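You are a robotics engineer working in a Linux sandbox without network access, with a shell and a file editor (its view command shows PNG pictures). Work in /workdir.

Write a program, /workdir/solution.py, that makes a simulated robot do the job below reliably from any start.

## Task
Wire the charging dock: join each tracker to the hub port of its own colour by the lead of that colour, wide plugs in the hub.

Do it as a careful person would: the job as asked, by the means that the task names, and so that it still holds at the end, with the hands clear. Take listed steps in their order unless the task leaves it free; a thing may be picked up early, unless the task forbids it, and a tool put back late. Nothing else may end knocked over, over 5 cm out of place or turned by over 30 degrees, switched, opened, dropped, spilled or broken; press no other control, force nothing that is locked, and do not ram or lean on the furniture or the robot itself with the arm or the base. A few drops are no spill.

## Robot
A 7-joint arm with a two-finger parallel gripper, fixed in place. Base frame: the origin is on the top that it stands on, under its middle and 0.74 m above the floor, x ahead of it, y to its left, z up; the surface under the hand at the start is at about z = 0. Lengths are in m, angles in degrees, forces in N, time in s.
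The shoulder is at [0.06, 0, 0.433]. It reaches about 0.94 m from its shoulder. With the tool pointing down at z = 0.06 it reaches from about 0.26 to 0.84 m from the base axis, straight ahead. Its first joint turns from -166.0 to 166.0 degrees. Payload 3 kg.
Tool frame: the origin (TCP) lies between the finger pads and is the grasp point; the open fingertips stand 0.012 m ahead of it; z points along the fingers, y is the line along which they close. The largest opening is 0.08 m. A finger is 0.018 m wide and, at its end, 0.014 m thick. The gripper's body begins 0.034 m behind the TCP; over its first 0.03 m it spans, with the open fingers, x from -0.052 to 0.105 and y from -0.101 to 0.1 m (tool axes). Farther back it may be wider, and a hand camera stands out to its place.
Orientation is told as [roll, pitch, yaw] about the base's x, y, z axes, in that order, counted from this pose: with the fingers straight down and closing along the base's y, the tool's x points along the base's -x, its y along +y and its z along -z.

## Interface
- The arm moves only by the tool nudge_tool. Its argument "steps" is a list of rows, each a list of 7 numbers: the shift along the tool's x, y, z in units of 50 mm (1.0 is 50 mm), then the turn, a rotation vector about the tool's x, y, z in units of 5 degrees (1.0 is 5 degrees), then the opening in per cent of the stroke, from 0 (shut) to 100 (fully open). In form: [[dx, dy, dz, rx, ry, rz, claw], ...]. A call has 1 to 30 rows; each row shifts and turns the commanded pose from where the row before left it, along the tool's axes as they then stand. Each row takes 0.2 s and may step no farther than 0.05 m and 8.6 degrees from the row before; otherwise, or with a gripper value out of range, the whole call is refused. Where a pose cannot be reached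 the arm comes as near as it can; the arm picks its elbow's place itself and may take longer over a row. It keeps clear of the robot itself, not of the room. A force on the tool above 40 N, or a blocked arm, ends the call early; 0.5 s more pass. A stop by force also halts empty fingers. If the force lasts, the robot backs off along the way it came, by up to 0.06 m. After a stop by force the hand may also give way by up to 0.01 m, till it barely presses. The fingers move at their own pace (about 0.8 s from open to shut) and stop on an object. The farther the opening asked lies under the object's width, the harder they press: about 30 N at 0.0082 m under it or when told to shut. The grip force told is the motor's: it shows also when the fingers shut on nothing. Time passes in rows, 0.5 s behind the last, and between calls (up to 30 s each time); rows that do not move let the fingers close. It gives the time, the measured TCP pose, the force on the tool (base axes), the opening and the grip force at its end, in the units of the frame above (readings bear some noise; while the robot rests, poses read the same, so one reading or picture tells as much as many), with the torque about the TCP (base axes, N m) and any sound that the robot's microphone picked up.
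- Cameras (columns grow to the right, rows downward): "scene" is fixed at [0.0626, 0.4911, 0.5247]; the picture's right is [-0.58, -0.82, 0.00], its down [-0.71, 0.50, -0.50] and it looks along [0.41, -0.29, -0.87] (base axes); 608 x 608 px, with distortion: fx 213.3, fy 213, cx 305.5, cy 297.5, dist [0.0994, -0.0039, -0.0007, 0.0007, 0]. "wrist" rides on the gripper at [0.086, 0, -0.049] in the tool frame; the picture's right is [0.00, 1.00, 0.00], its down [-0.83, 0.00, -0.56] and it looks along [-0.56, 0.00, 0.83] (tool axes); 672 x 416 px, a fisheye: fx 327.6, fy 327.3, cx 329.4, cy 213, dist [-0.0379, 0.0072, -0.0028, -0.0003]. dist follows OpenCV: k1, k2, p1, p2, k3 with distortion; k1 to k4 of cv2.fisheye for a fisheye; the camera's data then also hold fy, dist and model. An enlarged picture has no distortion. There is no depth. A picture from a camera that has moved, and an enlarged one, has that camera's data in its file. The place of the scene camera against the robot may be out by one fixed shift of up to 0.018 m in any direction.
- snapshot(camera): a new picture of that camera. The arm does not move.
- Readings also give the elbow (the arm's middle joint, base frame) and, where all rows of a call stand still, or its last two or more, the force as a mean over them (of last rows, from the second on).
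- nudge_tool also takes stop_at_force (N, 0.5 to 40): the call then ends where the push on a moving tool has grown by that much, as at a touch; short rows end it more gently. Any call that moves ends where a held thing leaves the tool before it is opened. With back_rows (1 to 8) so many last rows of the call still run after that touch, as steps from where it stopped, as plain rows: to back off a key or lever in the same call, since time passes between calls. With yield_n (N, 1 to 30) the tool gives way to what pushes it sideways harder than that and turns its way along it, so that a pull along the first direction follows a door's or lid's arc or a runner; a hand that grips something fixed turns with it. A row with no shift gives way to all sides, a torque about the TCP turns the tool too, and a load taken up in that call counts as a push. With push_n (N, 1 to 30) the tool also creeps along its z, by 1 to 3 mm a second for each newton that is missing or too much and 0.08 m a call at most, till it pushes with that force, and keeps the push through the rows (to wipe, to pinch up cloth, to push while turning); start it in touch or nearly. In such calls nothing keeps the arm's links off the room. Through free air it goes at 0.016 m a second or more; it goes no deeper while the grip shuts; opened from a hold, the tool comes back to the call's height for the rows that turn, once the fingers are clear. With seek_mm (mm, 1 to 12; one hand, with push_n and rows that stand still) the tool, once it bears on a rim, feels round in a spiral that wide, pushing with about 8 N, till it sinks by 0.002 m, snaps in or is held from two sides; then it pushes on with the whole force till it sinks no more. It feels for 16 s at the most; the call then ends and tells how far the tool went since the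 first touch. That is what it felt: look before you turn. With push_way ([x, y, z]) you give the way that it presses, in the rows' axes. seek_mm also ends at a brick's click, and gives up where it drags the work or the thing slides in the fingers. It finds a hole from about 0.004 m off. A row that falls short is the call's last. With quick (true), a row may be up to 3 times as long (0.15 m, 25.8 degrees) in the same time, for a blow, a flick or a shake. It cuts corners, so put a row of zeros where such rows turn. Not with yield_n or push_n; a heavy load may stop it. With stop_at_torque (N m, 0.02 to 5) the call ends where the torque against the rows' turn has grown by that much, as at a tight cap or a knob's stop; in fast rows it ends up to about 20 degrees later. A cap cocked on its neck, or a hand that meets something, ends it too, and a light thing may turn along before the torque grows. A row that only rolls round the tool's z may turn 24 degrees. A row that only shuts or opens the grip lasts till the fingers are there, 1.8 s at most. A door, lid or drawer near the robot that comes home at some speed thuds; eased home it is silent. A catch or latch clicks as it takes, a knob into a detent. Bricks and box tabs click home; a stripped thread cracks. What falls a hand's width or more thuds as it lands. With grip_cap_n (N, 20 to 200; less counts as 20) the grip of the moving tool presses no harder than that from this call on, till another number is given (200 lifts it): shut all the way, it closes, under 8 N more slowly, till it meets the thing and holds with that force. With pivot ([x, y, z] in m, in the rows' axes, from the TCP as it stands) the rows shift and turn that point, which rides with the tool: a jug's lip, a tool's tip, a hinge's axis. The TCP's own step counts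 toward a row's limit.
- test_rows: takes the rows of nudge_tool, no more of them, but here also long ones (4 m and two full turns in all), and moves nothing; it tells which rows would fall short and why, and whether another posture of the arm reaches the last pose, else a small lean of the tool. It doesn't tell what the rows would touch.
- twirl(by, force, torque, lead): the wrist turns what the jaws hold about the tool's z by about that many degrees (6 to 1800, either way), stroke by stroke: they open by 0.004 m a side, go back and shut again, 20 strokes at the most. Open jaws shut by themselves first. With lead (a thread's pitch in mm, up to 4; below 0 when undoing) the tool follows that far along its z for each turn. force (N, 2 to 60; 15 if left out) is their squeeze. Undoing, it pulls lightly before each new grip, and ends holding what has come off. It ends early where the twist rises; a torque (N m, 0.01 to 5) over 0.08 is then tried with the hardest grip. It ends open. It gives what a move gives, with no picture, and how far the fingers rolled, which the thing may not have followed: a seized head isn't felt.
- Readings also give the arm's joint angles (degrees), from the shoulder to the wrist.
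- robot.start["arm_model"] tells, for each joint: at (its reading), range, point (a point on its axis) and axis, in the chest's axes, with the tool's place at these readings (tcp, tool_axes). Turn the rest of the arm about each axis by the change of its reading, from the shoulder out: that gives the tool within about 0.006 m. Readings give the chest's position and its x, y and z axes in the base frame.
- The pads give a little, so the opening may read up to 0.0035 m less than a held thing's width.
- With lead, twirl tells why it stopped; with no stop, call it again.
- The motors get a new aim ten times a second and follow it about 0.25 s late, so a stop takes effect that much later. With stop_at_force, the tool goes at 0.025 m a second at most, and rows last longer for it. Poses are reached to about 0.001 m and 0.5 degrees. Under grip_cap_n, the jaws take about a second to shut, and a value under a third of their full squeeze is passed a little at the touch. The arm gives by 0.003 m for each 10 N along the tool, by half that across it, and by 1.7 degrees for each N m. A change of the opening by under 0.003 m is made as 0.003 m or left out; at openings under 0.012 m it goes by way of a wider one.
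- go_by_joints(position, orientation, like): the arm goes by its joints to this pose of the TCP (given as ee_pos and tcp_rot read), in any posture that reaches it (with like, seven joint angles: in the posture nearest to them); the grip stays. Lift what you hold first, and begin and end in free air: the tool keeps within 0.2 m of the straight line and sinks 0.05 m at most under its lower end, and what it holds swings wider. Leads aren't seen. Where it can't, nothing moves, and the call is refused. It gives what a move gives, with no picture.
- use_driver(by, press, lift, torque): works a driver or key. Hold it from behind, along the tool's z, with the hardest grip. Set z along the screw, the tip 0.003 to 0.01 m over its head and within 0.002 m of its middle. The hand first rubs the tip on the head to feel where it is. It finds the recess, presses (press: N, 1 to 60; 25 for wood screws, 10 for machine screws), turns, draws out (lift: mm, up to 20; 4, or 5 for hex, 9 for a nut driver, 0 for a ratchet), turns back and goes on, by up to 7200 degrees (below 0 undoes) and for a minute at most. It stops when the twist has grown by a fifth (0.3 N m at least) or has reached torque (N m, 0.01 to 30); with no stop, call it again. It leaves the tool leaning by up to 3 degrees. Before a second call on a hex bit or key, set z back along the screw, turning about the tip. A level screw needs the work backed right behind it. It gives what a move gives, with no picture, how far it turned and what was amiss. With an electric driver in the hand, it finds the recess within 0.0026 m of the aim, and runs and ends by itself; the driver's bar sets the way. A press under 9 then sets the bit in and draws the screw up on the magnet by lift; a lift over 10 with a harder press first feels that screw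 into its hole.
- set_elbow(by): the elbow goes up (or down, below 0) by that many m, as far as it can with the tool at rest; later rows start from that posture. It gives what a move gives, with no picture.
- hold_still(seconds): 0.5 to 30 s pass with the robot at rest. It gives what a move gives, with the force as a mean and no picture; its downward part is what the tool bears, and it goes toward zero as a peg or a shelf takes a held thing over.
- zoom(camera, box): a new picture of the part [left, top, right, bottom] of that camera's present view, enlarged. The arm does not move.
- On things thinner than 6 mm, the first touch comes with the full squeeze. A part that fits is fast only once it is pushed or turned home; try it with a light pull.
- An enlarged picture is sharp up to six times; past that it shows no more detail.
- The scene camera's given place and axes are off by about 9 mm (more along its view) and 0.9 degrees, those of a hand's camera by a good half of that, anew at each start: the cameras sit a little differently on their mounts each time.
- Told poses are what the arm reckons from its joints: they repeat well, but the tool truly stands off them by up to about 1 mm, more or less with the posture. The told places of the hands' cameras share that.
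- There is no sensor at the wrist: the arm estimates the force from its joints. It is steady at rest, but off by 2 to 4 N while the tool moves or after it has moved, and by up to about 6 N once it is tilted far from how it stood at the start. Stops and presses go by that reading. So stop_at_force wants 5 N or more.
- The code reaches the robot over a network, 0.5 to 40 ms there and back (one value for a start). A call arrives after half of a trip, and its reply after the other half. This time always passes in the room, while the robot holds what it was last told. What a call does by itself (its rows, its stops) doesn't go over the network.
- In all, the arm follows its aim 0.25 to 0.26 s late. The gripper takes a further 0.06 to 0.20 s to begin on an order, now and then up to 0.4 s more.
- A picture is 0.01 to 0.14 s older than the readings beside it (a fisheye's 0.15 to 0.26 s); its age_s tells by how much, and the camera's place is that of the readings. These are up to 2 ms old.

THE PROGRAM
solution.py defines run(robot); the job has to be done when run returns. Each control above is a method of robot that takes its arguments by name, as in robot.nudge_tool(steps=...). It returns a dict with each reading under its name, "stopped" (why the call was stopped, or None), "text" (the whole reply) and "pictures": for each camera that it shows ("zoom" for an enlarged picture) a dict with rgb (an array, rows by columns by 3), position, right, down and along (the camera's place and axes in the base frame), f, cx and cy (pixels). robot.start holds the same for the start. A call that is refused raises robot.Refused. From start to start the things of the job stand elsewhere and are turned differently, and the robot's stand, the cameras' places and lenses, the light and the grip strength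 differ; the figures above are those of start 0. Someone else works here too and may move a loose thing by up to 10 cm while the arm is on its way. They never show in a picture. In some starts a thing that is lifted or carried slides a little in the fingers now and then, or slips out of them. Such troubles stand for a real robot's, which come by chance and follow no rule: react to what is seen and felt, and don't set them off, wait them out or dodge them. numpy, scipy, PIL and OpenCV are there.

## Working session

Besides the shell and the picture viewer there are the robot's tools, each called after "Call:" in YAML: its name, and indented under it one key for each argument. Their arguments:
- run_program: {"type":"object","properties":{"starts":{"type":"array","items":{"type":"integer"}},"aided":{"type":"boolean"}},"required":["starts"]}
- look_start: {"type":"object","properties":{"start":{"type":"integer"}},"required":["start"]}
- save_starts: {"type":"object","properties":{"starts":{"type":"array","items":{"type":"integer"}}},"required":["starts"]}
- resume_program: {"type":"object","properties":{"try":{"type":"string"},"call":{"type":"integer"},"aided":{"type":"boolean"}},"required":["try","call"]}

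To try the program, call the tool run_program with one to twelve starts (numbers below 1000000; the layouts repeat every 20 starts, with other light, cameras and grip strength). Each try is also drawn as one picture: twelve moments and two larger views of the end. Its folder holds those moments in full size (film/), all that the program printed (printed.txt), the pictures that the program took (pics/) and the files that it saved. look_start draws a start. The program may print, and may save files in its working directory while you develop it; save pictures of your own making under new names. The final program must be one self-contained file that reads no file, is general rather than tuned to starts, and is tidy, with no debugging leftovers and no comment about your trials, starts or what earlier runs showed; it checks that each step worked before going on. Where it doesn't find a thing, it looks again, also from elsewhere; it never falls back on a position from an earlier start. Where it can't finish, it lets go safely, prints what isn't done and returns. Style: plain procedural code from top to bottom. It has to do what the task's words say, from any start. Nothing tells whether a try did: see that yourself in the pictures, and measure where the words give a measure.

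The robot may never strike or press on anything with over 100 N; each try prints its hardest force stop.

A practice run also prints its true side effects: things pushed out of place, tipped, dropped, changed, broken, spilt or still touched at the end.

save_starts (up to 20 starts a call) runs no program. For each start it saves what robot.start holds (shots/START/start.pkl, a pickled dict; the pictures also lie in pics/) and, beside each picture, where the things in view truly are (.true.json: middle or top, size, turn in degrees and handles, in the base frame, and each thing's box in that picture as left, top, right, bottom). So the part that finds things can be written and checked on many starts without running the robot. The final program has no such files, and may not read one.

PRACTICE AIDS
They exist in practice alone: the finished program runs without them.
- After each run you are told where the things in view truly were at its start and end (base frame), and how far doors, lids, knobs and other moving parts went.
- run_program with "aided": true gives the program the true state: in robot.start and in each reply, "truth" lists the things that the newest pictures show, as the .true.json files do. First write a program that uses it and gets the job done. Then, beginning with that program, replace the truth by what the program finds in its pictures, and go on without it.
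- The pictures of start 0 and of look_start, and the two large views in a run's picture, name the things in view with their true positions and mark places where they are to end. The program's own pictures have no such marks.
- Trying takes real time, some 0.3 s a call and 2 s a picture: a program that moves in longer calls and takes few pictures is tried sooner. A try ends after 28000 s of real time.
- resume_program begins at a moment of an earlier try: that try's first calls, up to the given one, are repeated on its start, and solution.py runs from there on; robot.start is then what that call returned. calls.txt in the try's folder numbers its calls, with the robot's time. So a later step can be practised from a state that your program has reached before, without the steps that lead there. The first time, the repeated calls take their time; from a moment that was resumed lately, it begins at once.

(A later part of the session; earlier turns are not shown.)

```bash
cd /workdir; cat src/e_bench.py src/f_grip.py
```

```text
# ---------------------------------------------------------------- keeping track of the bench

def missing(bench, colour):
    return [kind for kind in TIP if (colour, kind) not in bench["seated"]]


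def seats(bench, colour):
    return [bench["ports"][colour, kind] for kind in TIP if (colour, kind) in bench["seated"]]


def port_of(plug):
    return plug["colour"], plug["kind"]


def mate_of(port):
    return port[0], "wide" if port[1] == "narrow" else "narrow"


def lost_ports(bench):
    return [port for port in bench["ports"] if port not in bench["seated"] and port not in map(port_of, bench["plugs"])]


@functools.lru_cache(maxsize=None)
def map_points():
    columns, rows = np.meshgrid(np.arange(MAP_SHAPE[1]), np.arange(MAP_SHAPE[0]))
    return np.stack([MAP_CORNER[0] + columns * MAP_CELL, MAP_CORNER[1] + rows * MAP_CELL, 0 * rows + 0.003], -1)


def plainly_seen(view, evidence, point, margin):
    """Whether a place on the bench lies in the picture with that much room round it, and not behind the hand."""
    pixels = project(view, point + margin * box_corners((-1, 1), (0, 1), (0,)))
    ahead = project(view, point + margin * WAY)
    return in_picture(view, np.vstack([pixels, ahead])).all() and sample(evidence["clear"], pixels).min() > 0.5


def update_plugs(bench, view, evidence, colour):
    """Merge what a picture shows of a colour's loose plugs with what was known of them."""
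    kinds = missing(bench, colour)
    fresh = [plug for plug in find_plugs(view, evidence, colour, seats(bench, colour))
             if plainly_seen(view, evidence, plug["pose"][:3], 0.012) and abs(plug["pose"][0]) < 0.40 and plug["pose"][1] < 0.29]
    older = [plug for plug in bench["plugs"] if plug["colour"] == colour and not plainly_seen(view, evidence, plug["pose"][:3], 0.02)]
    for plug in older:
        plug["score"] = min(plug["score"], 0.7)
    kept = []
    for plug in sorted(fresh + older, key=lambda p: -p["score"]):
        if len(kept) < len(kinds) and all(np.linalg.norm(plug["pose"][:2] - other["pose"][:2]) > 0.011 for other in kept):
            kept.append(plug)
    kept.sort(key=lambda p: -p["wideness"])
    if len(kept) == 1 and kept[0]["wideness"] < 0:
        kinds = kinds[-1:]
    for plug, kind in zip(kept, kinds):
        plug["kind"] = kind
    bench["plugs"] = [plug for plug in bench["plugs"] if plug["colour"] != colour] + kept


def look_down(arm, bench, x, y, height, size):
    """Take a picture from straight above a place and enter the leads and plugs in it: (view, evidence)."""
    camera_to(arm, np.array([x, y, height]), WAY, np.clip(np.degrees(np.arctan2(y + 0.01, height)), 22, 32))
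    view = look(arm, size, (330, 170))
    evidence = bench_evidence(view)
    pixels = project(view, map_points())
    seen = in_picture(view, pixels) & (sample(evidence["clear"], pixels) > 0.9)
    for colour in COLOURS:
        bench["map"][colour][seen] = sample(evidence["cords"][colour], pixels[seen]) > 0.55
        if missing(bench, colour):
            update_plugs(bench, view, evidence, colour)
    return view, evidence


def along_the_dock(arm, bench, count):
    """Places spread along the row of ports, the nearer end first."""
    places = np.linspace(min(bench["ports"].values()) + 0.03, max(bench["ports"].values()), count)
    return places if arm["pos"][0] < places.mean() else places[::-1]


def survey(arm, bench, closely=False):
    """Look over the whole bench in front of the dock."""
    bench["plugs"] = []
    if not closely:
        for x in along_the_dock(arm, bench, 3):
            look_down(arm, bench, x, 0.14, 0.27, 330)
    else:
        for y in (0.06, 0.17):
            for x in along_the_dock(arm, bench, 4):
                look_down(arm, bench, 1.15 * x, y, 0.21, 320)
    print("survey", [(p["colour"][0] + p["kind"][0], round(p["score"], 2), *(p["pose"][:2] * 1000).round().astype(int).tolist(), round((np.degrees(p["pose"][3]) + 270) % 360 - 180)) for p in bench["plugs"]])  #dbg


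def inspect(arm, bench, plug):
    """Look at a plug from right above: (plug, view, evidence), or None where it isn't there any more."""
    for _ in range(3):
        place = plug["pose"][:3]
        x, y, _ = place - 0.025 * heading(plug["pose"][3])
        view, evidence = look_down(arm, bench, x, np.clip(y, 0.075, 0.19), 0.21, 330)
        near = [other for other in bench["plugs"]
                if other["colour"] == plug["colour"] and plainly_seen(view, evidence, other["pose"][:3], 0.012)]
        if not near:
            return None
        plug = min(near, key=lambda other: np.linalg.norm(other["pose"][:3] - place) + 0.03 * (other["kind"] != plug["kind"]))
        if np.linalg.norm(plug["pose"][:3] - place) < 0.025:
            break
    return plug, view, evidence


def guess_plug(arm, bench, port):
    """Follow the cord of a plug that doesn't show from its other end, and take the plug to lie where the cord is lost to view.

    Gives (plug, view, evidence), or None where the other end isn't known either."""
    ends = [plug["pose"] for plug in bench["plugs"] if port_of(plug) == mate_of(port)]
    if mate_of(port) in bench["seated"]:
        ends = [home_pose(bench, mate_of(port))]
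    if not ends:
        return None
    end = ends[0]
    middle = np.mean(np.r_[map_points()[bench["map"][port[0]] > 0, 0], end[0]])
    view, evidence = look_down(arm, bench, np.clip(middle, end[0] - 0.1, end[0] + 0.1), 0.12, 0.27, 400)
    places, directions, _ = follow_cord(view, evidence, port[0], end, lying, CORD_LENGTH)
    pose = np.r_[places[-1, :2] - COLLAR_END * heading(directions[-1])[:2], LYING_Z, directions[-1], 0]
    return {"colour": port[0], "kind": port[1], "pose": pose, "score": 0.0, "on edge": False, "wideness": 0.0,
            "hidden cord": min(CORD_LENGTH - CORD_STEP * len(places), 0.08)}, view, evidence


def home_pose(bench, port):
    return np.array([bench["ports"][port], SEATED_Y, PORT_Z, WAY_YAW, 0])


def judge_seat(view, evidence, bench, port):
    """Enter whether a picture from above shows this plug in its port, and whether it stands proud or askew. Gives its pose."""
    home, fits = home_pose(bench, port), []
    for turn in (0, -0.2, 0.2):
        score, pose = fit_plug(view, evidence[port[0]], plug_outline(*BODY[port[1]]), home + (-SEATED_Y * turn, 0, 0, turn, 0),
                               level_play(0.0007, 0.003, 0.04), (0.0012, 0.0006))
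        fits.append((score - abs(turn) / 2, pose))
    score, pose = max(fits, key=lambda fit: fit[0])
    askew = pose[3] - WAY_YAW
    print("seat", *port, round(score, 2), ((pose - home) * 1000).round(1))  #dbg
    bench["seated"].discard(port)
    bench["proud"].discard(port)
    if score > 0.45 and abs(pose[0] + pose[1] * askew - home[0]) < 0.003 and pose[1] < TIP[port[1]] + 0.001:
        bench["seated"].add(port)
        bench["plugs"] = [plug for plug in bench["plugs"] if port_of(plug) != port]
        if pose[1] > bench["limits"][port] or abs(askew) > 0.12 + 0.06 * bench["reseated"][port]:
            bench["proud"].add(port)
    return pose


def look_at_seat(arm, bench, port):
    return judge_seat(*look_down(arm, bench, bench["ports"][port], 0.06, 0.21, 380), bench, port)


def confirm_seat(arm, bench, port, snapped):
    """Look at a plug that was just pushed, and note how far out it may show from now on. It isn't home before it has snapped."""
    bench["seated"].add(port)
    if snapped:
        bench["limits"][port] = SEATED_Y + 0.003
    pose = look_at_seat(arm, bench, port)
    if port not in bench["proud"]:
        bench["limits"][port] = np.clip(pose[1], SEATED_Y - 0.0008, SEATED_Y + 0.0005) + 0.0025


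def check_seats(arm, bench):
    """Look at every plug that should be seated, and once more from right above at those that don't seem to be."""
    ports, places = sorted(bench["seated"]), along_the_dock(arm, bench, 3)
    for x in places:
        near = [port for port in ports if places[np.abs(places - bench["ports"][port]).argmin()] == x]
        if near:
            view, evidence = look_down(arm, bench, x, 0.035, 0.22, 380)
            for port in near:
                judge_seat(view, evidence, bench, port)
    for port in ports:
        if port not in bench["seated"] - bench["proud"]:
            look_at_seat(arm, bench, port)
    arm["popped"] = False


# ---------------------------------------------------------------- choosing the next plug

def covering(bench, colour, place):
    """How much the lead of that colour, once plugged in, would be in the way of taking a plug at this place."""
    a, b = bench["ports"][colour, "wide"], bench["ports"][colour, "narrow"]
    share = np.linspace(0, 1, 60)
    bow = np.c_[a + (b - a) * np.interp(share, (0, 0.14, 0.4, 0.6, 0.86, 1), (0, 0.02, 0.35, 0.65, 0.98, 1)),
                np.interp(share, (0, 0.4, 0.5, 0.6, 1), (0, 0.14, 0.155, 0.14, 0))]
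    x, y = place[:2]
    beneath = np.exp(-(min(abs(x - a), abs(x - b)) / 0.035) ** 2) * np.interp(y, (0.05, 0.09), (1.5, 0))
    return np.exp(-(np.linalg.norm(bow - (x, y), axis=1).min() / 0.02) ** 2) + beneath


def first_end_price(bench, plug):
    """The trouble of beginning a lead with this plug: its mate should not come to lie under the port, nor far across it."""
    price = 3 * plug["on edge"]
    for mate in bench["plugs"]:
        if port_of(mate) == mate_of(port_of(plug)):
            port, side = bench["ports"][port_of(plug)], np.sign(mate["pose"][0] - plug["pose"][0])
            gap, span = side * (mate["pose"][0] - port), side * (bench["ports"][port_of(mate)] - port)
            price += 2 * np.exp(-(gap / 0.045) ** 2) + (gap < 0) * (1.5 * (span > 0) - 6 * gap) + np.interp(gap, (-0.16, -0.11), (5, 0))
    near = np.linalg.norm(map_points()[::2, ::2] - plug["pose"][:3], axis=-1) < 0.018
    return price + sum(layer[::2, ::2][near].sum() for name, layer in bench["map"].items() if name != plug["colour"]) / 40


def next_plug(bench):
    """Lead by lead from the hub outward, since finished leads crowd the bench before the hub.

    A plug that was just moved comes first, and one that gives trouble waits."""
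    left = [plug for plug in bench["plugs"] if bench["tries"][port_of(plug)] < MOST_TRIES]

    def rank(plug):
        middle = np.mean([other["pose"][0] for other in left if other["colour"] == plug["colour"]])
        tries = bench["tries"][port_of(plug)]
        return (port_of(plug) != bench["moved"], tries // 5 + (tries > 0 and plug["score"] < 0.5),
                -len(seats(bench, plug["colour"])), abs(middle), first_end_price(bench, plug))

    return min(left, key=rank, default=None)


# ---------------------------------------------------------------- choosing a grip

def hand_points(tip, axes, opening):
    """With the fingertips' middle at tip: the lowest corners of the hand, its camera and its fingers, with a little to spare."""
    body = [(x * side, y, z) for x, z in ((0.007, -0.033), (0.021, -0.033), (0.0255, -0.047), (0.03, -0.06))
            for side in (-1, 1) for y in np.linspace(-0.104, 0.104, 27)]
    camera = [(x, y, z) for x, z in ((0.07, -0.056), (0.099, -0.038), (0.108, -0.055)) for y in (-0.024, 0, 0.024)]
    fingers = [(x, side * (opening / 2 + y), z) for x in (-0.01, 0, 0.01) for side in (-1, 1)
               for y, z in ((0, FINGERTIP), (0.007, FINGERTIP), (0.0155, FINGERTIP), (0.021, -0.012))]
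    return np.array(body + camera + fingers) @ axes.T + tcp_of(tip, axes)


def hand_clear(arm, bench, tip, axes, opening):
    """Whether the fingertips can come straight down to this place past the dock, the seated plugs and the robot's plate."""
    points = hand_points(tip, axes, opening)
    x, y, z = points.T
    hit = (np.abs(x) < 0.305) & (((y < 0.001) & (z < HUB_TOP + 0.001)) | ((y < 0.007) & (z < 0.008)))
    for port in bench["seated"]:
        half = np.where(y < SEATED_Y - SHOULDER, BODY[port[1]][0] / 2, 0.004)
        hit |= (np.abs(x - bench["ports"][port]) < half + 0.0005) & (y < 0.038) & (z < PORT_Z + 0.006)
    return not (hit | (points @ arm["frame"].T + arm["origin"] < PLATE_CORNER).all(1)).any()


def beyond_the_dock(tip, axes):
    """How far the hand reaches out low past the ends of the dock, where other things stand."""
    x, _, z = hand_points(tip, axes, 0.02).T
    return max(0.0, np.abs(x[z < 0.12]).max(initial=0) - 0.38)


def clutter_round(view, evidence, bench, plug, far_end, cord):
    """What lies and hangs round a plug and its cord: places on the bench with their weights, and places in the air.

    Far_end holds the places of its own lead's other end, where that is plugged in."""
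    colour, frame = plug["colour"], plug_frames(plug["pose"])
    places = np.stack(np.meshgrid(plug["pose"][0] + np.arange(-80, 81) * 0.002, np.arange(135) * 0.002), -1)
    half = BODY[plug["kind"]][0] / 2 + 0.002
    weights, in_air = np.zeros(places.shape[:2]), np.zeros(places.shape[:2], bool)
    for name in COLOURS:
        layer = cord_layer(view, evidence, name, cord if name == colour else ())
        if name in (colour, "white"):
            hide(view, layer, box_corners((SHOULDER - 0.002 if name == colour else 0.011, 0.025), (-half, half), (-0.004, 0.004)) @ frame + plug["pose"][:3])
        if name == colour:
            hide(view, layer, box_corners((-0.026, SHOULDER), (-0.0055, 0.0055), (-0.002, 0.002)) @ frame + plug["pose"][:3])
        low, high = (in_picture(view, pixels) & (sample(layer, pixels) > 0.55) for pixels in (project(view, level(places)) for level in (lying, hanging)))
        tied = len(seats(bench, name))
        if tied:
            in_air |= high & (places[..., 1] < 0.11)
            low &= (places[..., 1] > 0.075) | (tied == 1 and name != colour)
        weights = np.maximum(weights, low * (TIED if tied else LOOSE))
    for other in bench["plugs"]:
        if port_of(other) != port_of(plug):
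            along, across = np.moveaxis((places - other["pose"][:2]) @ plug_frames(other["pose"])[:2, :2].T, -1, 0)
            weights[(np.abs(along - 0.003) < 0.019) & (np.abs(across) < BODY[other["kind"]][0] / 2)] = THICK
    known = [np.c_[np.full(40, bench["ports"][port]), np.linspace(0.005, 0.05, 40)] for port in bench["seated"]]
    return places[weights > 0], weights[weights > 0], np.vstack([places[in_air]] + known + 4 * [far_end[:, :2]])


def grip_options(plug, cord, directions, seen):
    """Ways to take a plug: by its body or collar for the port, or anywhere on it or its cord to move it on the bench.

    With a run-in the fingers land that much nearer the tip and sweep back, pushing leads off the plug, which may slide along.
    A plug that stands on its edge may also be tipped over where it is."""
    middle, yaw = plug["pose"][:3], plug["pose"][3]
    width = BODY["on edge" if plug["on edge"] else plug["kind"]][0]
    holds = [("body", min(toe, 0.005 if run_in else 1) - 0.009 * np.cos(np.radians(tilt)), tilt, turn, run_in, price)
             for tilt, toe, price in ((14, 0.008, 0), (7, 0.008, 0.1), (14, 0.003, 0.3), (25, 0.009, 0.05), (35, 0.009, 0.3))
             for turn in range(-30, 31, 10) for run_in in (0, 0.014, 0.024, 0.034)]
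    holds += [("collar", COLLAR_HOLD - abs(turn) / 8000, 7, turn, run_in, 0.5 + abs(turn) / 40)
              for turn in (-8, 0, 8) for run_in in (-0.002, 0.012, 0.024, 0.036, 0.048)]
    if plug["on edge"]:
        holds = []
    holds += [("any", place, tilt, turn + reverse, 0, 3 + reverse / 180 + abs(place) * 15 + tilt / 100)
              for place in (-0.024, -0.012, 0, 0.01, 0.02) for tilt in (7, 30) for turn in range(-45, 46, 15) for reverse in (0, 180)]
    options = []
    for hold, place, tilt, turn, run_in, price in holds if plug["score"] else ():
        askew = np.radians(abs((turn + 90) % 180 - 90))
        foremost = place + run_in + 0.009 + width / 2 * np.sin(askew)
        opening = (width if foremost > SHOULDER - 0.002 else 0.006) / np.cos(askew) + 0.022 * np.tan(askew) + 0.0065
        options.append({"hold": hold, "place": place, "tilt": tilt, "yaw": yaw + np.radians(turn), "opening": opening,
                        "tip": middle + heading(yaw) * place, "run-in": heading(yaw) * run_in, "cord": 0.0,
                        "price": price + 4 * askew ** 2 + (0.2 + 8 * run_in if run_in > 0 else 0)})
    for index, tilt, turn in itertools.product(range(4, len(cord) - 2), (7, 20), (0, -0.4, 0.4)):
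        if seen[index - 1:index + 2].all() and cord[index][1] < 0.232:
            options.append({"hold": "cord", "tilt": tilt, "yaw": directions[index] + np.pi + turn, "opening": 0.0125 + 0.015 * abs(turn),
                            "tip": cord[index], "run-in": np.zeros(3), "cord": index * CORD_STEP + plug.get("hidden cord", 0),
                            "price": 3.3 + 0.06 * index + abs(turn) + tilt / 100})
    for side, reverse in itertools.product((-1, 1), (0, 1)) if plug["on edge"] else ():
        options.append({"hold": "tipping", "place": 0.0, "tilt": 2, "side": side, "roll": 16 * side * (1 - 2 * reverse),
                        "yaw": yaw + np.pi * reverse, "opening": 0.0, "tip": middle, "run-in": np.zeros(3), "cord": 0.0, "price": 1.0})
    return options


def finger_zones(places, grips, margin):
    """For each grip and place, where the fingers land: whether it is between them, under one, or swept by the run-in."""
    yaws, openings = (np.array([[grip[key]] for grip in grips]) for key in ("yaw", "opening"))
    tips, run_ins = (np.array([grip[key] for grip in grips]) for key in ("tip", "run-in"))
    dx, dy = np.moveaxis(places - (tips + run_ins)[:, None, :2], -1, 0)
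    ahead = dx * np.cos(yaws) + dy * np.sin(yaws)
    out = np.abs(dy * np.cos(yaws) - dx * np.sin(yaws)) - openings / 2
    level_with = (ahead > -0.012) & (ahead < 0.009 + margin)
    swept = (out < 0.0155) & (ahead <= -0.012) & (ahead > -0.012 - np.linalg.norm(run_ins, axis=1, keepdims=True))
    return level_with & (out < margin), level_with & (out >= margin) & (out < 0.0155), swept


def by_price(grips, low, weights, in_air):
    """The grips in the order of their price, to which is added what their fingers would catch, tread on or sweep."""
    between, under, swept = finger_zones(low, grips, 0.001)
    prices = (between + under * np.where(weights == THICK, 1, 0.06 / weights) + 0.05 * swept) @ weights
    between, under, swept = finger_zones(in_air, grips, 0.003)
    prices += TIED * between.sum(1) + (under + swept / 3) @ np.interp(in_air[:, 1], (0.07, 0.11), (0.18, 0.06))
    return sorted((dict(grip, price=grip["price"] + price) for grip, price in zip(grips, prices)), key=lambda grip: grip["price"])


def carry_axes(grip):
    """The tool's axes with the held plug level and pointing into the ports. The pads set a body square, but not a collar."""
    return tool_axes(WAY, grip["tilt"], grip["roll"] if grip["hold"] == "collar" else 0)


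def seated_tip(bench, plug, grip):
    """Where the fingertips are with the plug home in its port."""
    return np.array([bench["ports"][port_of(plug)], SEATED_Y - grip["place"], PORT_Z - plug["pose"][2] + grip["tip"][2]])


def fitted_in(arm, bench, plug, option):
    """The option as a grip, with the least roll that lifts the hand's near end over the dock. None where there is no room."""
    if option["hold"] == "tipping":
        grip = dict(option, axes=tool_axes(heading(option["yaw"]), option["tilt"], option["roll"]))
        room = all(hand_clear(arm, bench, grip["tip"] + shift, grip["axes"], 0.0) for shift in box_corners((-0.018, 0.018), (-0.018, 0.018), (0.004,)))
        return grip if room and not beyond_the_dock(grip["tip"], grip["axes"]) and grip["tip"][1] < 0.215 else None
    side = -np.sign(np.cos(option["yaw"]))
    thin = option["hold"] in ("cord", "collar") or option["opening"] < 0.014 or option["place"] < SHOULDER
    for roll in (0, 3) if thin else (0, 4, 8, 11):
        height = 0.009 * np.sin(np.radians(option["tilt"])) + (option["opening"] / 2 + 0.014) * np.sin(np.radians(roll))
        if roll and height > (0.003 if thin else 0.0075):
            break
        grip = dict(option, tip=above(option["tip"], height), roll=side * roll,
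                    axes=tool_axes(heading(option["yaw"]), option["tilt"], side * roll))
        if all(hand_clear(arm, bench, grip["tip"] + share * grip["run-in"], grip["axes"], grip["opening"]) for share in (0, 1)):
            grip["price"] += 0.03 * roll + 15 * beyond_the_dock(grip["tip"], grip["axes"]) + 60 * max(grip["tip"][1] - 0.235, 0)
            if grip["hold"] in ("any", "cord"):
                return grip
            held = BODY[plug["kind"]][0] if grip["hold"] == "body" else 0.005
            seat = seated_tip(bench, plug, grip)
            grip["price"] += 0.3 * (not hand_clear(arm, bench, seat, tool_axes(WAY, grip["tilt"] - 5), held))
            return grip if hand_clear(arm, bench, seat, carry_axes(grip), held) else None
    return None


def slack(bench, colour, place, used):
    """How much cord is to spare between a seated plug of that colour, if any, and a place that much cord from the other plug."""
    return min((CORD_LENGTH - 0.07 - used - np.hypot(place[0] - x, place[1] - 0.067) for x in seats(bench, colour)), default=1.0)


def way_out(arm, bench, plug, grip, clutter):
    """The shifts that draw a gripped plug out from under whatever lies or hangs over it ahead of the fingers.

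    The fingers rise first, so as to pass over the cords behind them."""
    along, across = ((clutter - plug["pose"][:2]) @ plug_frames(plug["pose"])[:2, :2].T).T
    over = along[(np.abs(across) < 0.011) & (along > (grip["tip"] - plug["pose"][:3]) @ heading(plug["pose"][3])) & (along < 0.025)]
    if grip["hold"] == "cord":
        lift, back = 0.04 * UP, 0.06 * unit(lying(grip["tip"]) - plug["pose"][:3])
    elif len(over) > 2:
        lift, back = 0.012 * UP, -heading(plug["pose"][3]) * min(0.03 - over.min(), 0.06)
    else:
        return []
    for shift in (back, 0.7 * back - 0.015 * WAY, 0.5 * back, -0.025 * WAY):
        if slack(bench, plug["colour"], grip["tip"] + shift, grip["cord"]) > 0 \
                and all(hand_clear(arm, bench, grip["tip"] + lift + share * shift, grip["axes"], 0.016) for share in (0.5, 1)):
            return [lift, lift + shift]
    return []


def likeness(grip, old):
    """What it adds to the price of a grip that the old one did no good."""
    if grip["hold"] != old["hold"]:
        return 0
    return 4 * (grip["side"] == old["side"]) if grip["hold"] == "tipping" else 1 + (grip["tilt"] == old["tilt"])


def plan_grip(arm, bench, plug, view, evidence):
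    """The cheapest grip that the hand has room for and the arm can reach. Holds that missed cost more, and chance brings in others."""
    port, far_end = port_of(plug), np.zeros((0, 3))
    if mate_of(port) in bench["seated"]:
        places, _, seen = follow_cord(view, evidence, plug["colour"], home_pose(bench, mate_of(port)), hanging, 0.09)
        far_end = places[seen]
    cord = follow_cord(view, evidence, plug["colour"], plug["pose"], lying, 0.17, far_end)
    low, weights, in_air = clutter_round(view, evidence, bench, plug, far_end, cord[0])
    yaw = plug["pose"][3]  #dbg
    grips = [grip for grip in (fitted_in(arm, bench, plug, option) for option in grip_options(plug, *cord)) if grip]
    for grip, chance in zip(grips, np.random.default_rng(bench["tries"][port]).random(len(grips))):
        grip["price"] += 0.3 * max(bench["tries"][port] - 2, 0) * chance
        grip["price"] += sum(likeness(grip, old) for old in bench["missed"][port] if old)
    refused = []
    for grip in by_price(grips, low, weights, in_air) if grips else ():
        if grip["price"] > 12 + bench["tries"][port] or any(angle_between(grip["axes"], axes) < 4 for axes in refused):
            continue
        pos = tcp_of(grip["tip"], grip["axes"])
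        poses = [(above(pos), grip["axes"]), (pos, grip["axes"]), (above(pos), grip["axes"])]
        if grip["hold"] in ("body", "collar"):
            home = tcp_of(seated_tip(bench, plug, grip), carry_axes(grip))
            poses += [(above(home - 0.04 * WAY), carry_axes(grip)), (home, carry_axes(grip))]
        if in_reach(arm, *poses):
            grip["way out"] = way_out(arm, bench, plug, grip, np.vstack([low, in_air]))
            print("grip", grip["hold"], "at %d tilt %d turn %d roll %d open %d" % (-grip["cord"] * 1000 or grip["place"] * 1000, grip["tilt"], (np.degrees(grip["yaw"] - yaw) + 180) % 360 - 180, grip["roll"], grip["opening"] * 1000), "run-in %d" % (grip["run-in"] @ heading(yaw) * 1000), "out", (grip["way out"][-1][:2] * 1000).round() if grip["way out"] else "[0. 0.]", "price %.2f" % grip["price"], "refused", len(refused))  #dbg
            return grip
        refused.append(grip["axes"])
    return None
```

```bash
cd /workdir; cat src/g_run.py; cat dev/harness.py
```

```text
# ---------------------------------------------------------------- handling plugs

def let_go(arm, least=0.012):
    """Open just enough, draw back from the plug's shoulder, and lift the fingers straight up."""
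    move(arm, leg(opening=max(arm["width"] + 0.004, least)))
    back = arm["aim"] - 0.002 * unit(arm["aim_axes"][:, 0] * (1, 1, 0))
    fly(arm, leg(back), leg(back + 0.014 * UP, step=0.007), leg(above(back), step=0.025))


def come_down(arm, tip, axes, opening=None):
    """Lower the fingertips to a place, feeling the way over the last part. Gives the height by which they fell short."""
    place = tcp_of(tip, axes)
    hover = above(place, CARRY_Z if beyond_the_dock(tip, axes) else max(0.057, place[2] + 0.025))
    if not fly(arm, *rise(arm), leg(above(place), axes, opening, step=0.035), leg(hover, step=0.02)):
        return np.inf
    move(arm, leg(place, step=0.005), stop_at_force=7)
    miss = arm["pos"] - place
    return miss[2] if np.linalg.norm(miss[:2]) < 0.003 else np.inf


def holds_as_meant(arm, bench, plug, hold):
    """Whether the fingers' width is that of the part that they were to close on, with nothing caught beside it."""
    widths = [BODY[kind][0] for kind in missing(bench, plug["colour"])]
    spans = {"body": [(width - 0.0018, width + 0.0004) for width in widths], "collar": [(0.0035, 0.0062)],
             "any": [(0.0004, width + 0.0004) for width in widths], "cord": [(0.0004, 0.003)]}
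    return any(least < arm["width"] < most for least, most in spans[hold])


def take(arm, bench, plug, grip):
    """Close the fingers on a plug and draw it clear. False, with the hand up again, where they hold nothing or too much."""
    left = come_down(arm, grip["tip"] + grip["run-in"], grip["axes"], grip["opening"])
    sweeps = np.linalg.norm(grip["run-in"]) > 0.005
    if left < (0.002 if sweeps else 0.0045) * (1 if bench["tries"][port_of(plug)] < 4 else 3):
        if grip["run-in"].any():
            move(arm, leg(tcp_of(grip["tip"], grip["axes"]) + UP * max(left, 0), grip["axes"], step=0.005), stop_at_force=10)
        move(arm, leg(opening=0))
        grip["tip"] = arm["pos"] + FINGERTIP * arm["axes"][:, 2]
        if grip["hold"] in ("body", "any") and abs(arm["width"] - 0.0084) < 0.0006:
            plug["on edge"], grip["hold"] = True, "any"
        if holds_as_meant(arm, bench, plug, grip["hold"]):
            if move(arm, *[leg(arm["aim"] + shift, step=0.005) for shift in grip["way out"]], stop_at_force=10):
                return True
        print("take failed", round(left * 1000, 1), arm["width"])  #dbg
        move(arm, leg(opening=grip["opening"]))
    else: print("take failed", round(left * 1000, 1))  #dbg
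    fly(arm, leg(arm["aim"] + 0.014 * UP, step=0.007), leg(above(arm["aim"]), step=0.02))
    return False


def roll_over(arm, grip):
    """Tip a plug off its edge: the shut fingertips press on one of its upper corners and draw that aside."""
    if come_down(arm, grip["tip"], grip["axes"], 0.0) < 0.016:
        aside = np.sign(grip["roll"]) * np.cross(heading(grip["yaw"]), UP)
        move(arm, leg(arm["aim"] + 0.018 * aside, step=0.0012), push_n=6, push_way=(arm["aim_axes"].T @ -UP).tolist())
        arm["aim"] = arm["pos"]
    fly(arm, leg(arm["aim"] + 0.014 * UP, step=0.005), leg(above(arm["aim"]), opening=0.022, step=0.02))


def crowding(bench, colour, places):
    """How much the other leads and plugs would be in the way of a plug of that colour at each of these places."""
    crowd = cv2.blur(np.max([layer * (0.4 if name == colour else 1) for name, layer in bench["map"].items()], 0), (46, 56))
    return [30 * sample(crowd, (np.array([[x, y + 0.005]]) - MAP_CORNER) / MAP_CELL)[0]
            + sum(covering(bench, name, (x, y)) for name in COLOURS if len(seats(bench, name)) == 2)
            + sum(3 * np.exp(-(np.linalg.norm(other["pose"][:2] - (x, y)) / 0.035) ** 2) for other in bench["plugs"])
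            for x, y in places]


def free_spots(arm, bench, plug, grip):
    """Poses (x, y, yaw) for laying a plug down, the best first: clear of other leads, and where its own cord lets it lie.

    The plug stays on its side of its mate, as each crossing of the two twists the cord."""
    colour, side = plug["colour"], bench["curl"] * (1 if plug["kind"] == "wide" else -1)
    ends = seats(bench, colour) + [other["pose"][0] for other in bench["plugs"] if other["colour"] == colour]
    end = ends[0] if ends else plug["pose"][0] - 0.06 * side
    if side * (plug["pose"][0] - end) < -0.03:
        side = -side
    used = max(grip["cord"], 0.03)
    chance = np.random.default_rng(bench["tries"][port_of(plug)])
    places = [(x, y) for x in np.arange(-0.26, 0.24, 0.015) for y in (0.06, 0.08, 0.10, 0.12, 0.145, 0.17) if -0.13 < side * (x - end) < 0.22]
    spots = []
    for (x, y), price in zip(places, crowding(bench, colour, places)):
        gap = side * (x - end)
        price += 0.6 * chance.random() + 6 * np.linalg.norm(plug["pose"][:2] - (x, y)) + 3 * abs(x - bench["ports"][port_of(plug)]) \
            + 3 * np.exp(-(gap / 0.04) ** 2) + np.interp(gap, (-0.13, 0.05), (5, 0))
        splay = np.arctan2(x - end - 0.06 * side, 0.13)
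        for turn in np.arange(-3, 4) * 0.3:
            behind = np.array([x, y, 0]) + (COLLAR_END - used) * heading(WAY_YAW + turn)
            spare = slack(bench, colour, behind, used)
            if behind[1] < 0.24 and spare > 0:
                spots.append((price + abs(turn - splay) + 0.5 * abs(turn) + 25 * max(0.08 - spare, 0), x, y, WAY_YAW + turn))
    return [spot[1:] for spot in sorted(spots)]


def cord_root(bench, plug):
    """The place on the bench under the point where the cord leaves this plug's seated mate."""
    return np.array([bench["ports"][mate_of(port_of(plug))], CORD_ROOT_Y, 0.0])


def straight_spots(arm, bench, plug):
    """Poses (x, y, yaw) for laying a plug down with its cord running straight from its seated mate, the best first."""
    lines = [(TAUT - 0.01 - short, yaw) for short in (0, 0.03, 0.06, 0.09) for yaw in np.radians(np.r_[16:41:4, 140:165:4])]
    places = [(cord_root(bench, plug) + length * heading(yaw))[:2] for length, yaw in lines]
    spots = [(price - 30 * length + 2 * abs(x - arm["pos"][0]), x, y, yaw)
             for (x, y), (length, yaw), price in zip(places, lines, crowding(bench, plug["colour"], places))
             if -0.27 < x < 0.23 and 0.12 < y < 0.2]
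    return [spot[1:] for spot in sorted(spots)]


def draw_taut(arm, bench, plug, tip, axes):
    """Draw the cord of the held plug straight, past the place at tip where it is to lie. Gives a place that the cord allows."""
    way = heading(plug["pose"][3])
    taut = above(tcp_of(tip, axes) + cord_root(bench, plug) + TAUT * way - plug["pose"][:3])
    fly(arm, *rise(arm), leg(taut - 0.1 * way, axes, step=0.03))
    move(arm, leg(taut, step=0.004), stop_at_force=5)
    print("taut", round((taut - arm["pos"]) @ way * 1000), arm["reply"]["stopped"], arm["reply"]["force"])  #dbg
    return tip - way * max(0.0, (tcp_of(tip, axes) - arm["pos"]) @ way + 0.01)


def put_down(arm, bench, plug, grip):
    """Lay the held plug on a free part of the bench. One that dangles by its cord is turned only once it is there.

    A kink in the cord can keep a plug rolled over, so for such a plug the cord is drawn straight first."""
    height = max(grip["tip"][2] - plug["pose"][2] + LYING_Z, 0)
    askew = plug["pose"][3] - grip["yaw"]
    if grip["hold"] == "cord":
        reach = spin(-grip["yaw"] * UP) @ (plug["pose"][:3] - grip["tip"])
    else:
        askew = np.pi * round(askew / np.pi)
        reach = -grip["place"] * heading(askew)
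    kinked = mate_of(port_of(plug)) in bench["seated"] and grip["hold"] != "cord" and (plug["on edge"] or bench["tries"][port_of(plug)] > 3)
    straight = straight_spots(arm, bench, plug) if kinked else []
    tip, axes = above(arm["aim"] + FINGERTIP * arm["aim_axes"][:, 2], height), arm["aim_axes"]
    refused = set()
    for x, y, yaw in straight + free_spots(arm, bench, plug, grip):
        to = above(np.array([x, y, 0]) - spin((yaw - askew) * UP) @ reach, height)
        to_axes = tool_axes(heading(yaw - askew), grip["tilt"], grip["roll"] * (grip["hold"] != "body"))
        if yaw in refused or not hand_clear(arm, bench, to, to_axes, 0.022):
            continue
        if in_reach(arm, (above(arm["aim"]), arm["aim_axes"]), (above(to), to_axes), (tcp_of(to, to_axes), to_axes)):
            plug = dict(plug, pose=np.array([x, y, LYING_Z, yaw, 0]))
            tip, axes = draw_taut(arm, bench, plug, to, to_axes) if (x, y, yaw) in straight else to, to_axes
            break
        refused.add(yaw)
    print("put down", (plug["pose"][:2] * 1000).round(), round((np.degrees(plug["pose"][3]) + 270) % 360 - 180))  #dbg
    if grip["hold"] == "cord":
        fly(arm, *rise(arm), leg(above(tip), step=0.02))
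    come_down(arm, tip, axes)
    let_go(arm, 0.012 if grip["hold"] == "cord" else 0.022)
    bench["plugs"].append(plug)
    bench["moved"] = port_of(plug)


def carry(arm, bench, to, axes):
    """Lift the held plug and bring the hand to a pose. Past seated leads it goes nose first, so that they slide off its cord."""
    start = above(arm["aim"])
    slanted = spin(UP * np.sign(to[0] - start[0])) @ axes
    by_way_of = [(start + 0.25 * (to - start), slanted), (to, slanted)]
    if len(bench["seated"]) < 2 or abs(to[0] - start[0]) < 0.08 \
            or not in_reach(arm, (start, arm["aim_axes"]), *by_way_of, (to, axes)):
        by_way_of = []
    return fly(arm, leg(start, step=0.02), *[leg(*pose, step=0.03) for pose in by_way_of], leg(to, axes, step=0.03), leg())


def see_in_hand(arm, bench, plug, expected, doubted):
    """The kind and pose of the held plug, which should be near the expected pose. None where no picture shows it.

    It is taken to lie level, unless that is doubted or the picture plainly tells otherwise."""
    view = look(arm, 200, (330, 290))
    white = plug["colour"] == "white"
    evidence = lead_evidence(view, 0.085)["light" if white else plug["colour"]]
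    plainly = 0 if doubted else 0.15 if white else 0.07
    fits = []
    for kind in missing(bench, plug["colour"]):
        if arm["width"] < 0.009 or abs(arm["width"] - BODY[kind][0]) < 0.002:
            outline = plug_outline(*BODY[kind], 0.0004 * (arm["width"] > 0.009))
            gaps = (0.002, 0.001, 0.0005, 0.0003)
            score, level = fit_plug(view, evidence, outline, expected, level_play(0.0015, 0.005, 0.05), gaps, 0.002, white)
            free_score, free = fit_plug(view, evidence, outline, level, np.diag([0.001, 0.004, 0.004, 0.04, 0.15]), gaps, 0.004, white)
            print("in hand", kind, round(score, 2), ((level - expected) * 1000).round(1), round(free_score, 2), ((free - expected) * 1000).round(1))  #dbg
            fits.append((free_score, kind, free) if free_score > score + plainly else (score, kind, level))
    score, kind, pose = max(fits, key=lambda fit: fit[0], default=(0, None, None))
    return (kind, pose) if score > 0.6 else None


def line_up(arm, bench, port, pose):
    """The tool's place and axes with the held plug home in the port, and the plug's middle from the TCP then.

    The nose is set a little high, as it dips under the push, or as nearly so as the hand has room for. None where it has none."""
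    for pitch in (0.04, 0, *np.clip(pose[4], (-0.05, -0.1), (0.07, 0.1))):
        turn = plug_frames(np.r_[0, 0, 0, WAY_YAW, pitch]).T @ plug_frames(pose)
        offset, axes = turn @ (pose[:3] - arm["pos"]), turn @ arm["axes"]
        home = np.array([bench["ports"][port], SEATED_Y, PORT_Z - pitch * SEATED_Y]) - offset
        if hand_clear(arm, bench, home + FINGERTIP * axes[:, 2], axes, arm["width"]):
            return home, axes, offset
    return None


def collar_grip(arm, bench, pose):
    """The grip on the collar of a plug that sits in its port at this pose, with the fingers as upright as there is room for."""
    way = heading(pose[3])
    tip = pose[:3] + COLLAR_HOLD * way - 0.008 * UP
    tilt = next((tilt for tilt in (5, 11, 17) if hand_clear(arm, bench, tip + 0.008 * WAY, tool_axes(WAY, tilt - 3), 0.005)), 23)
    return {"hold": "collar", "place": COLLAR_HOLD, "tilt": tilt, "roll": 0, "yaw": pose[3], "axes": tool_axes(way, tilt),
            "opening": 0.015, "tip": tip, "run-in": -0.002 * way, "cord": 0.0, "way out": []}


def press(arm, travel=0.017):
    """Press the held plug into its port, hard, and ease off again. Tells whether it snapped home.

    The hand is led a little down and nose up, against the way in which the arm gives."""
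    onward = leg(arm["aim"] + travel * (WAY - 0.12 * UP), spin(3 * travel * NOSE_UP) @ arm["aim_axes"], step=0.003)
    still_pushing = move(arm, onward, stop_at_force=34)
    snapped = "snap" in arm["heard"]
    print("press", snapped, still_pushing, arm["width"], arm["reply"]["force"])  #dbg
    if still_pushing:
        move(arm, leg(arm["pos"], arm["axes"]))
    return snapped


def push_home(arm, bench, plug, hold, home):
    """From just before the port, feel the plug in; home is where the TCP would then be. Where it doesn't snap, press on its shoulder.

    A plug that swivels in the fingers may sit in a stiff port's mouth unfelt, so one that didn't sink is pressed along its line.
    Tells whether the plug went in, and whether it was heard to snap."""
    farthest, axes = TIP[plug["kind"]] - SEATED_Y - 0.002, arm["aim_axes"]
    move(arm, leg(rows=3), push_n=25, seek_mm=3.5, push_way=(axes.T @ WAY).tolist())
    arm["aim"], arm["aim_axes"] = arm["pos"], arm["axes"]
    short = arm["pos"][1] - home[1]
    print("seek", arm["heard"], round(short * 1000, 1), arm["reply"].get("the tool went since the first touch"))  #dbg
    if "snap" in arm["heard"]:
        return True, True
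    if short > farthest - 0.0005:
        move(arm, leg(home - short * WAY, axes, step=0.001))
        if press(arm, short + (0.004 if hold == "body" else 0.012)):
            return True, True
        short = arm["pos"][1] - home[1] + 0.0005
    if not -0.005 < short < farthest:
        return False, False
    if hold == "body":
        grip = collar_grip(arm, bench, home_pose(bench, port_of(plug)) + (0, farthest, 0, 0, 0))
        move(arm, leg(opening=arm["width"] + 0.004))
        move(arm, leg(tcp_of(grip["tip"], grip["axes"]), grip["axes"], step=0.007), leg(rows=2), leg(opening=0))
    return True, holds_as_meant(arm, bench, plug, "collar") and press(arm)


def plug_in(arm, bench, plug, grip):
    """Carry the held plug to its port, push it home, let go and look. False, still holding it, where it didn't go in."""
    axes = carry_axes(grip)
    home = tcp_of(seated_tip(bench, plug, grip), axes)
    if not carry(arm, bench, above(home - 0.04 * WAY), axes):
        return False
    offset = home_pose(bench, port_of(plug))[:3] - home
    for doubted in (False, True, False):
        seen = holds_as_meant(arm, bench, plug, grip["hold"]) and see_in_hand(arm, bench, plug, np.r_[arm["pos"] + offset, WAY_YAW, 0], doubted)
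        if not seen:
            plug["on edge"] = grip["hold"] == "collar"
            return False
        plug["kind"], pose = seen
        lined_up = line_up(arm, bench, port_of(plug), pose)
        if not lined_up:
            return False
        home, axes, offset = lined_up
        before = home - WAY * (TIP[plug["kind"]] - SEATED_Y + 0.0025)
        if fly(arm, leg(before - 0.006 * WAY + 0.02 * UP, axes, step=0.02), leg(before - 0.004 * WAY, step=0.008), leg(before)):
            went_in, snapped = push_home(arm, bench, plug, grip["hold"], home)
            if went_in:
                let_go(arm)
                bench["limits"][port_of(plug)] = 0.0
                confirm_seat(arm, bench, port_of(plug), snapped)
                return True
        fly(arm, leg(before - 0.004 * WAY, axes, step=0.006), leg(above(home - 0.04 * WAY), step=0.02), leg())
    return False


def deliver(arm, bench, plug, grip):
    """Bring the held plug into its port if it is held for that, else to a better place on the bench."""
    bench["plugs"] = [other for other in bench["plugs"] if port_of(other) != port_of(plug)]
    if grip["hold"] in ("body", "collar") and plug_in(arm, bench, plug, grip):
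        return
    if arm["width"] > 0.0004:
        put_down(arm, bench, plug, grip)
    else:
        let_go(arm)


def handle(arm, bench, port, plug):
    """One try at a loose plug. One that doesn't show, or shows badly and was missed last time, is sought along its cord."""
    bench["tries"][port] += 1
    bench["moved"] = None
    doubtful = plug is None or (plug["score"] < 0.6 and len(bench["missed"][port]) % 2)
    seen = guess_plug(arm, bench, port) if doubtful else inspect(arm, bench, plug)
    if seen:
        plug, view, evidence = seen
        print("=====", plug["colour"], plug["kind"], round(plug["score"], 2), (plug["pose"][:2] * 1000).round(1), round((np.degrees(plug["pose"][3]) + 270) % 360 - 180), plug["on edge"], round(plug["wideness"], 2))  #dbg
        grip = plan_grip(arm, bench, plug, view, evidence)
        if grip and grip["hold"] == "tipping":
            roll_over(arm, grip)
            bench["missed"][port].append(grip)
            bench["moved"] = port
        elif grip and take(arm, bench, plug, grip):
            bench["missed"][port] = []
            deliver(arm, bench, plug, grip)
        else:
            bench["missed"][port].append(grip)


def reseat(arm, bench, port):
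    """One try at a plug that isn't known to be home: press it in, or on every third try draw it out and plug it in anew.

    Where the fingers missed it, it may droop from its port; then it is taken lower down and laid on the bench."""
    pose = look_at_seat(arm, bench, port)
    bench["reseated"][port] += 1
    if port not in bench["proud"]:
        return
    print("=====", *port, "proud")  #dbg
    bench["seated"].remove(port)
    droop = 0.008 * (len(bench["missed"][port]) % 3)
    plug = {"colour": port[0], "kind": port[1], "pose": pose - (0, 0, droop, 0, 0), "score": 1.0, "on edge": False, "wideness": 0.0}
    grip = collar_grip(arm, bench, plug["pose"])
    snapped = False
    if take(arm, bench, plug, grip):
        bench["missed"][port] = []
        straight = above(np.array([bench["ports"][port], arm["aim"][1]]), arm["aim"][2])
        move(arm, leg(straight, tool_axes(WAY, grip["tilt"]), step=0.003))
        if droop or bench["reseated"][port] % 3 == 0:
            bench["proud"].remove(port)
            fly(arm, leg(arm["aim"] - 0.02 * WAY, step=0.005))
            deliver(arm, bench, plug, dict(grip, hold="any") if droop else grip)
            return
        snapped = press(arm)
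        let_go(arm)
    else:
        bench["missed"][port].append(grip)
    confirm_seat(arm, bench, port, snapped)


def find_ports(arm):
    """The ports' places, measured anew where the first pictures of the dock don't agree."""
    for afresh in (False, True, True):
        hub = search_hub(arm, afresh)
        ports = hub and measure_dock(arm, hub)
        if ports:
            return ports
    return None


def first_look(arm, ports):
    """What is known of the bench after one look over it. Curl tells on which side of the narrow plugs the wide ones lie."""
    bench = {"ports": ports, "seated": set(), "proud": set(), "limits": {}, "plugs": [], "tries": dict.fromkeys(ports, 0),
             "reseated": dict.fromkeys(ports, 0), "missed": {port: [] for port in ports}, "moved": None,
             "map": {colour: np.zeros(MAP_SHAPE, np.float32) for colour in COLOURS}}
    survey(arm, bench)
    places = {port_of(plug): plug["pose"][0] for plug in bench["plugs"]}
    gaps = [x - places.get(mate_of(port), x) for port, x in places.items() if port[1] == "wide"]
    return dict(bench, curl=1 if sum(gaps) >= 0 else -1)


def run(robot):
    arm = {"robot": robot, "mount": np.zeros(7), "opening": 0.08, "origin": np.zeros(3), "frame": np.eye(3), "popped": False}
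    note(arm, robot.start)
    ports = find_ports(arm)
    if ports is None:
        print("Not done: the dock's ports were not found, so no lead is plugged in.")
        return
    print(ports)  #dbg
    arm["opening"] = 0.022
    bench = first_look(arm, ports)
    surveys, checked = 0, False
    for _ in range(MOST_STEPS):
        proud = [port for port in sorted(bench["proud"]) if bench["reseated"][port] < MOST_RESEATS]
        lost = [port for port in lost_ports(bench) if bench["tries"][port] < MOST_TRIES]
        plug = next_plug(bench)
        if arm["popped"] or not (plug or proud or checked):
            check_seats(arm, bench)
            checked = True
        elif lost and surveys < (1 if plug else 2):
            survey(arm, bench, closely=surveys > 0)
            surveys += 1
        elif proud or plug or lost:
            seated = len(bench["seated"])
            if proud:
                reseat(arm, bench, proud[0])
            else:
                handle(arm, bench, port_of(plug) if plug else min(lost, key=bench["tries"].get), plug)
            checked = False
            if len(bench["seated"]) != seated or not bench["plugs"]:
                surveys = 0
        else:
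            break
        if arm["reply"]["t"] > LIMIT: break  #dbg
    fly(arm, *rise(arm), leg(np.array([0.0, 0.15, 0.18]), tool_axes(WAY, 30)))
    look(arm)  #dbg
    left = [f"{kind} {colour}" for colour, kind in ports if (colour, kind) not in bench["seated"] - bench["proud"]]
    print("Not done: these plugs are not in their ports: " + ", ".join(left) if left else "All five leads are plugged in.")
LIMIT = 700  #dbg


import pickle as _pickle, time as _time
_inner = run
np.set_printoptions(suppress=True, linewidth=200, legacy='1.25')
LOG = []
class _Spy:
    def __init__(s, robot):
        s._r = robot; s.start = robot.start; s.Refused = robot.Refused; s.n = 0; s.truth = {}
        s.f = open('log.pkl', 'wb'); _pickle.dump(('start', {}, robot.start), s.f); s.keep(robot.start)
    def keep(s, r):
        for t in r.get('truth', []) or []: s.truth[t['name']] = t
    def __getattr__(s, name):
        f = getattr(s._r, name)
        def call(**kw):
            r = f(**kw); s.n += 1; s.keep(r)
            q = dict(r); q['pictures'] = {c: {k: v for k, v in p.items() if k != 'rgb'} for c, p in r.get('pictures', {}).items()}
            _pickle.dump((name, kw, q), s.f); s.f.flush()
            if 'ee_pos' in r:
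                print('  #%d' % s.n, r['t'], r['ee_pos'], r['tcp_rot'], 'F', r['force'], 'w', r['gripper_width'], r['grasp_force'], [round(j) for j in r['joint angles']], r.get('heard', ''), r['stopped'] or '', file=s.out)
            else: print('  #%d' % s.n, name, kw if name != 'test_rows' else r['text'], file=s.out)
            s.out.flush()
            return r
        return call
def run(robot):
    import builtins
    spy = _Spy(robot); spy.out = open('trace.txt', 'w'); plain = builtins.print
    def both(*a, **k):
        if 'file' in k: return plain(*a, **k)
        plain(*a, file=spy.out); spy.out.flush()
        if str(a[0]).startswith(('Not', 'All')): plain(*a)
    globals()['print'] = both
    t0 = _time.time()
    try: _inner(spy)
    finally: plain('real s', round(_time.time() - t0), 'cpu', round(_time.process_time(), 1))
```

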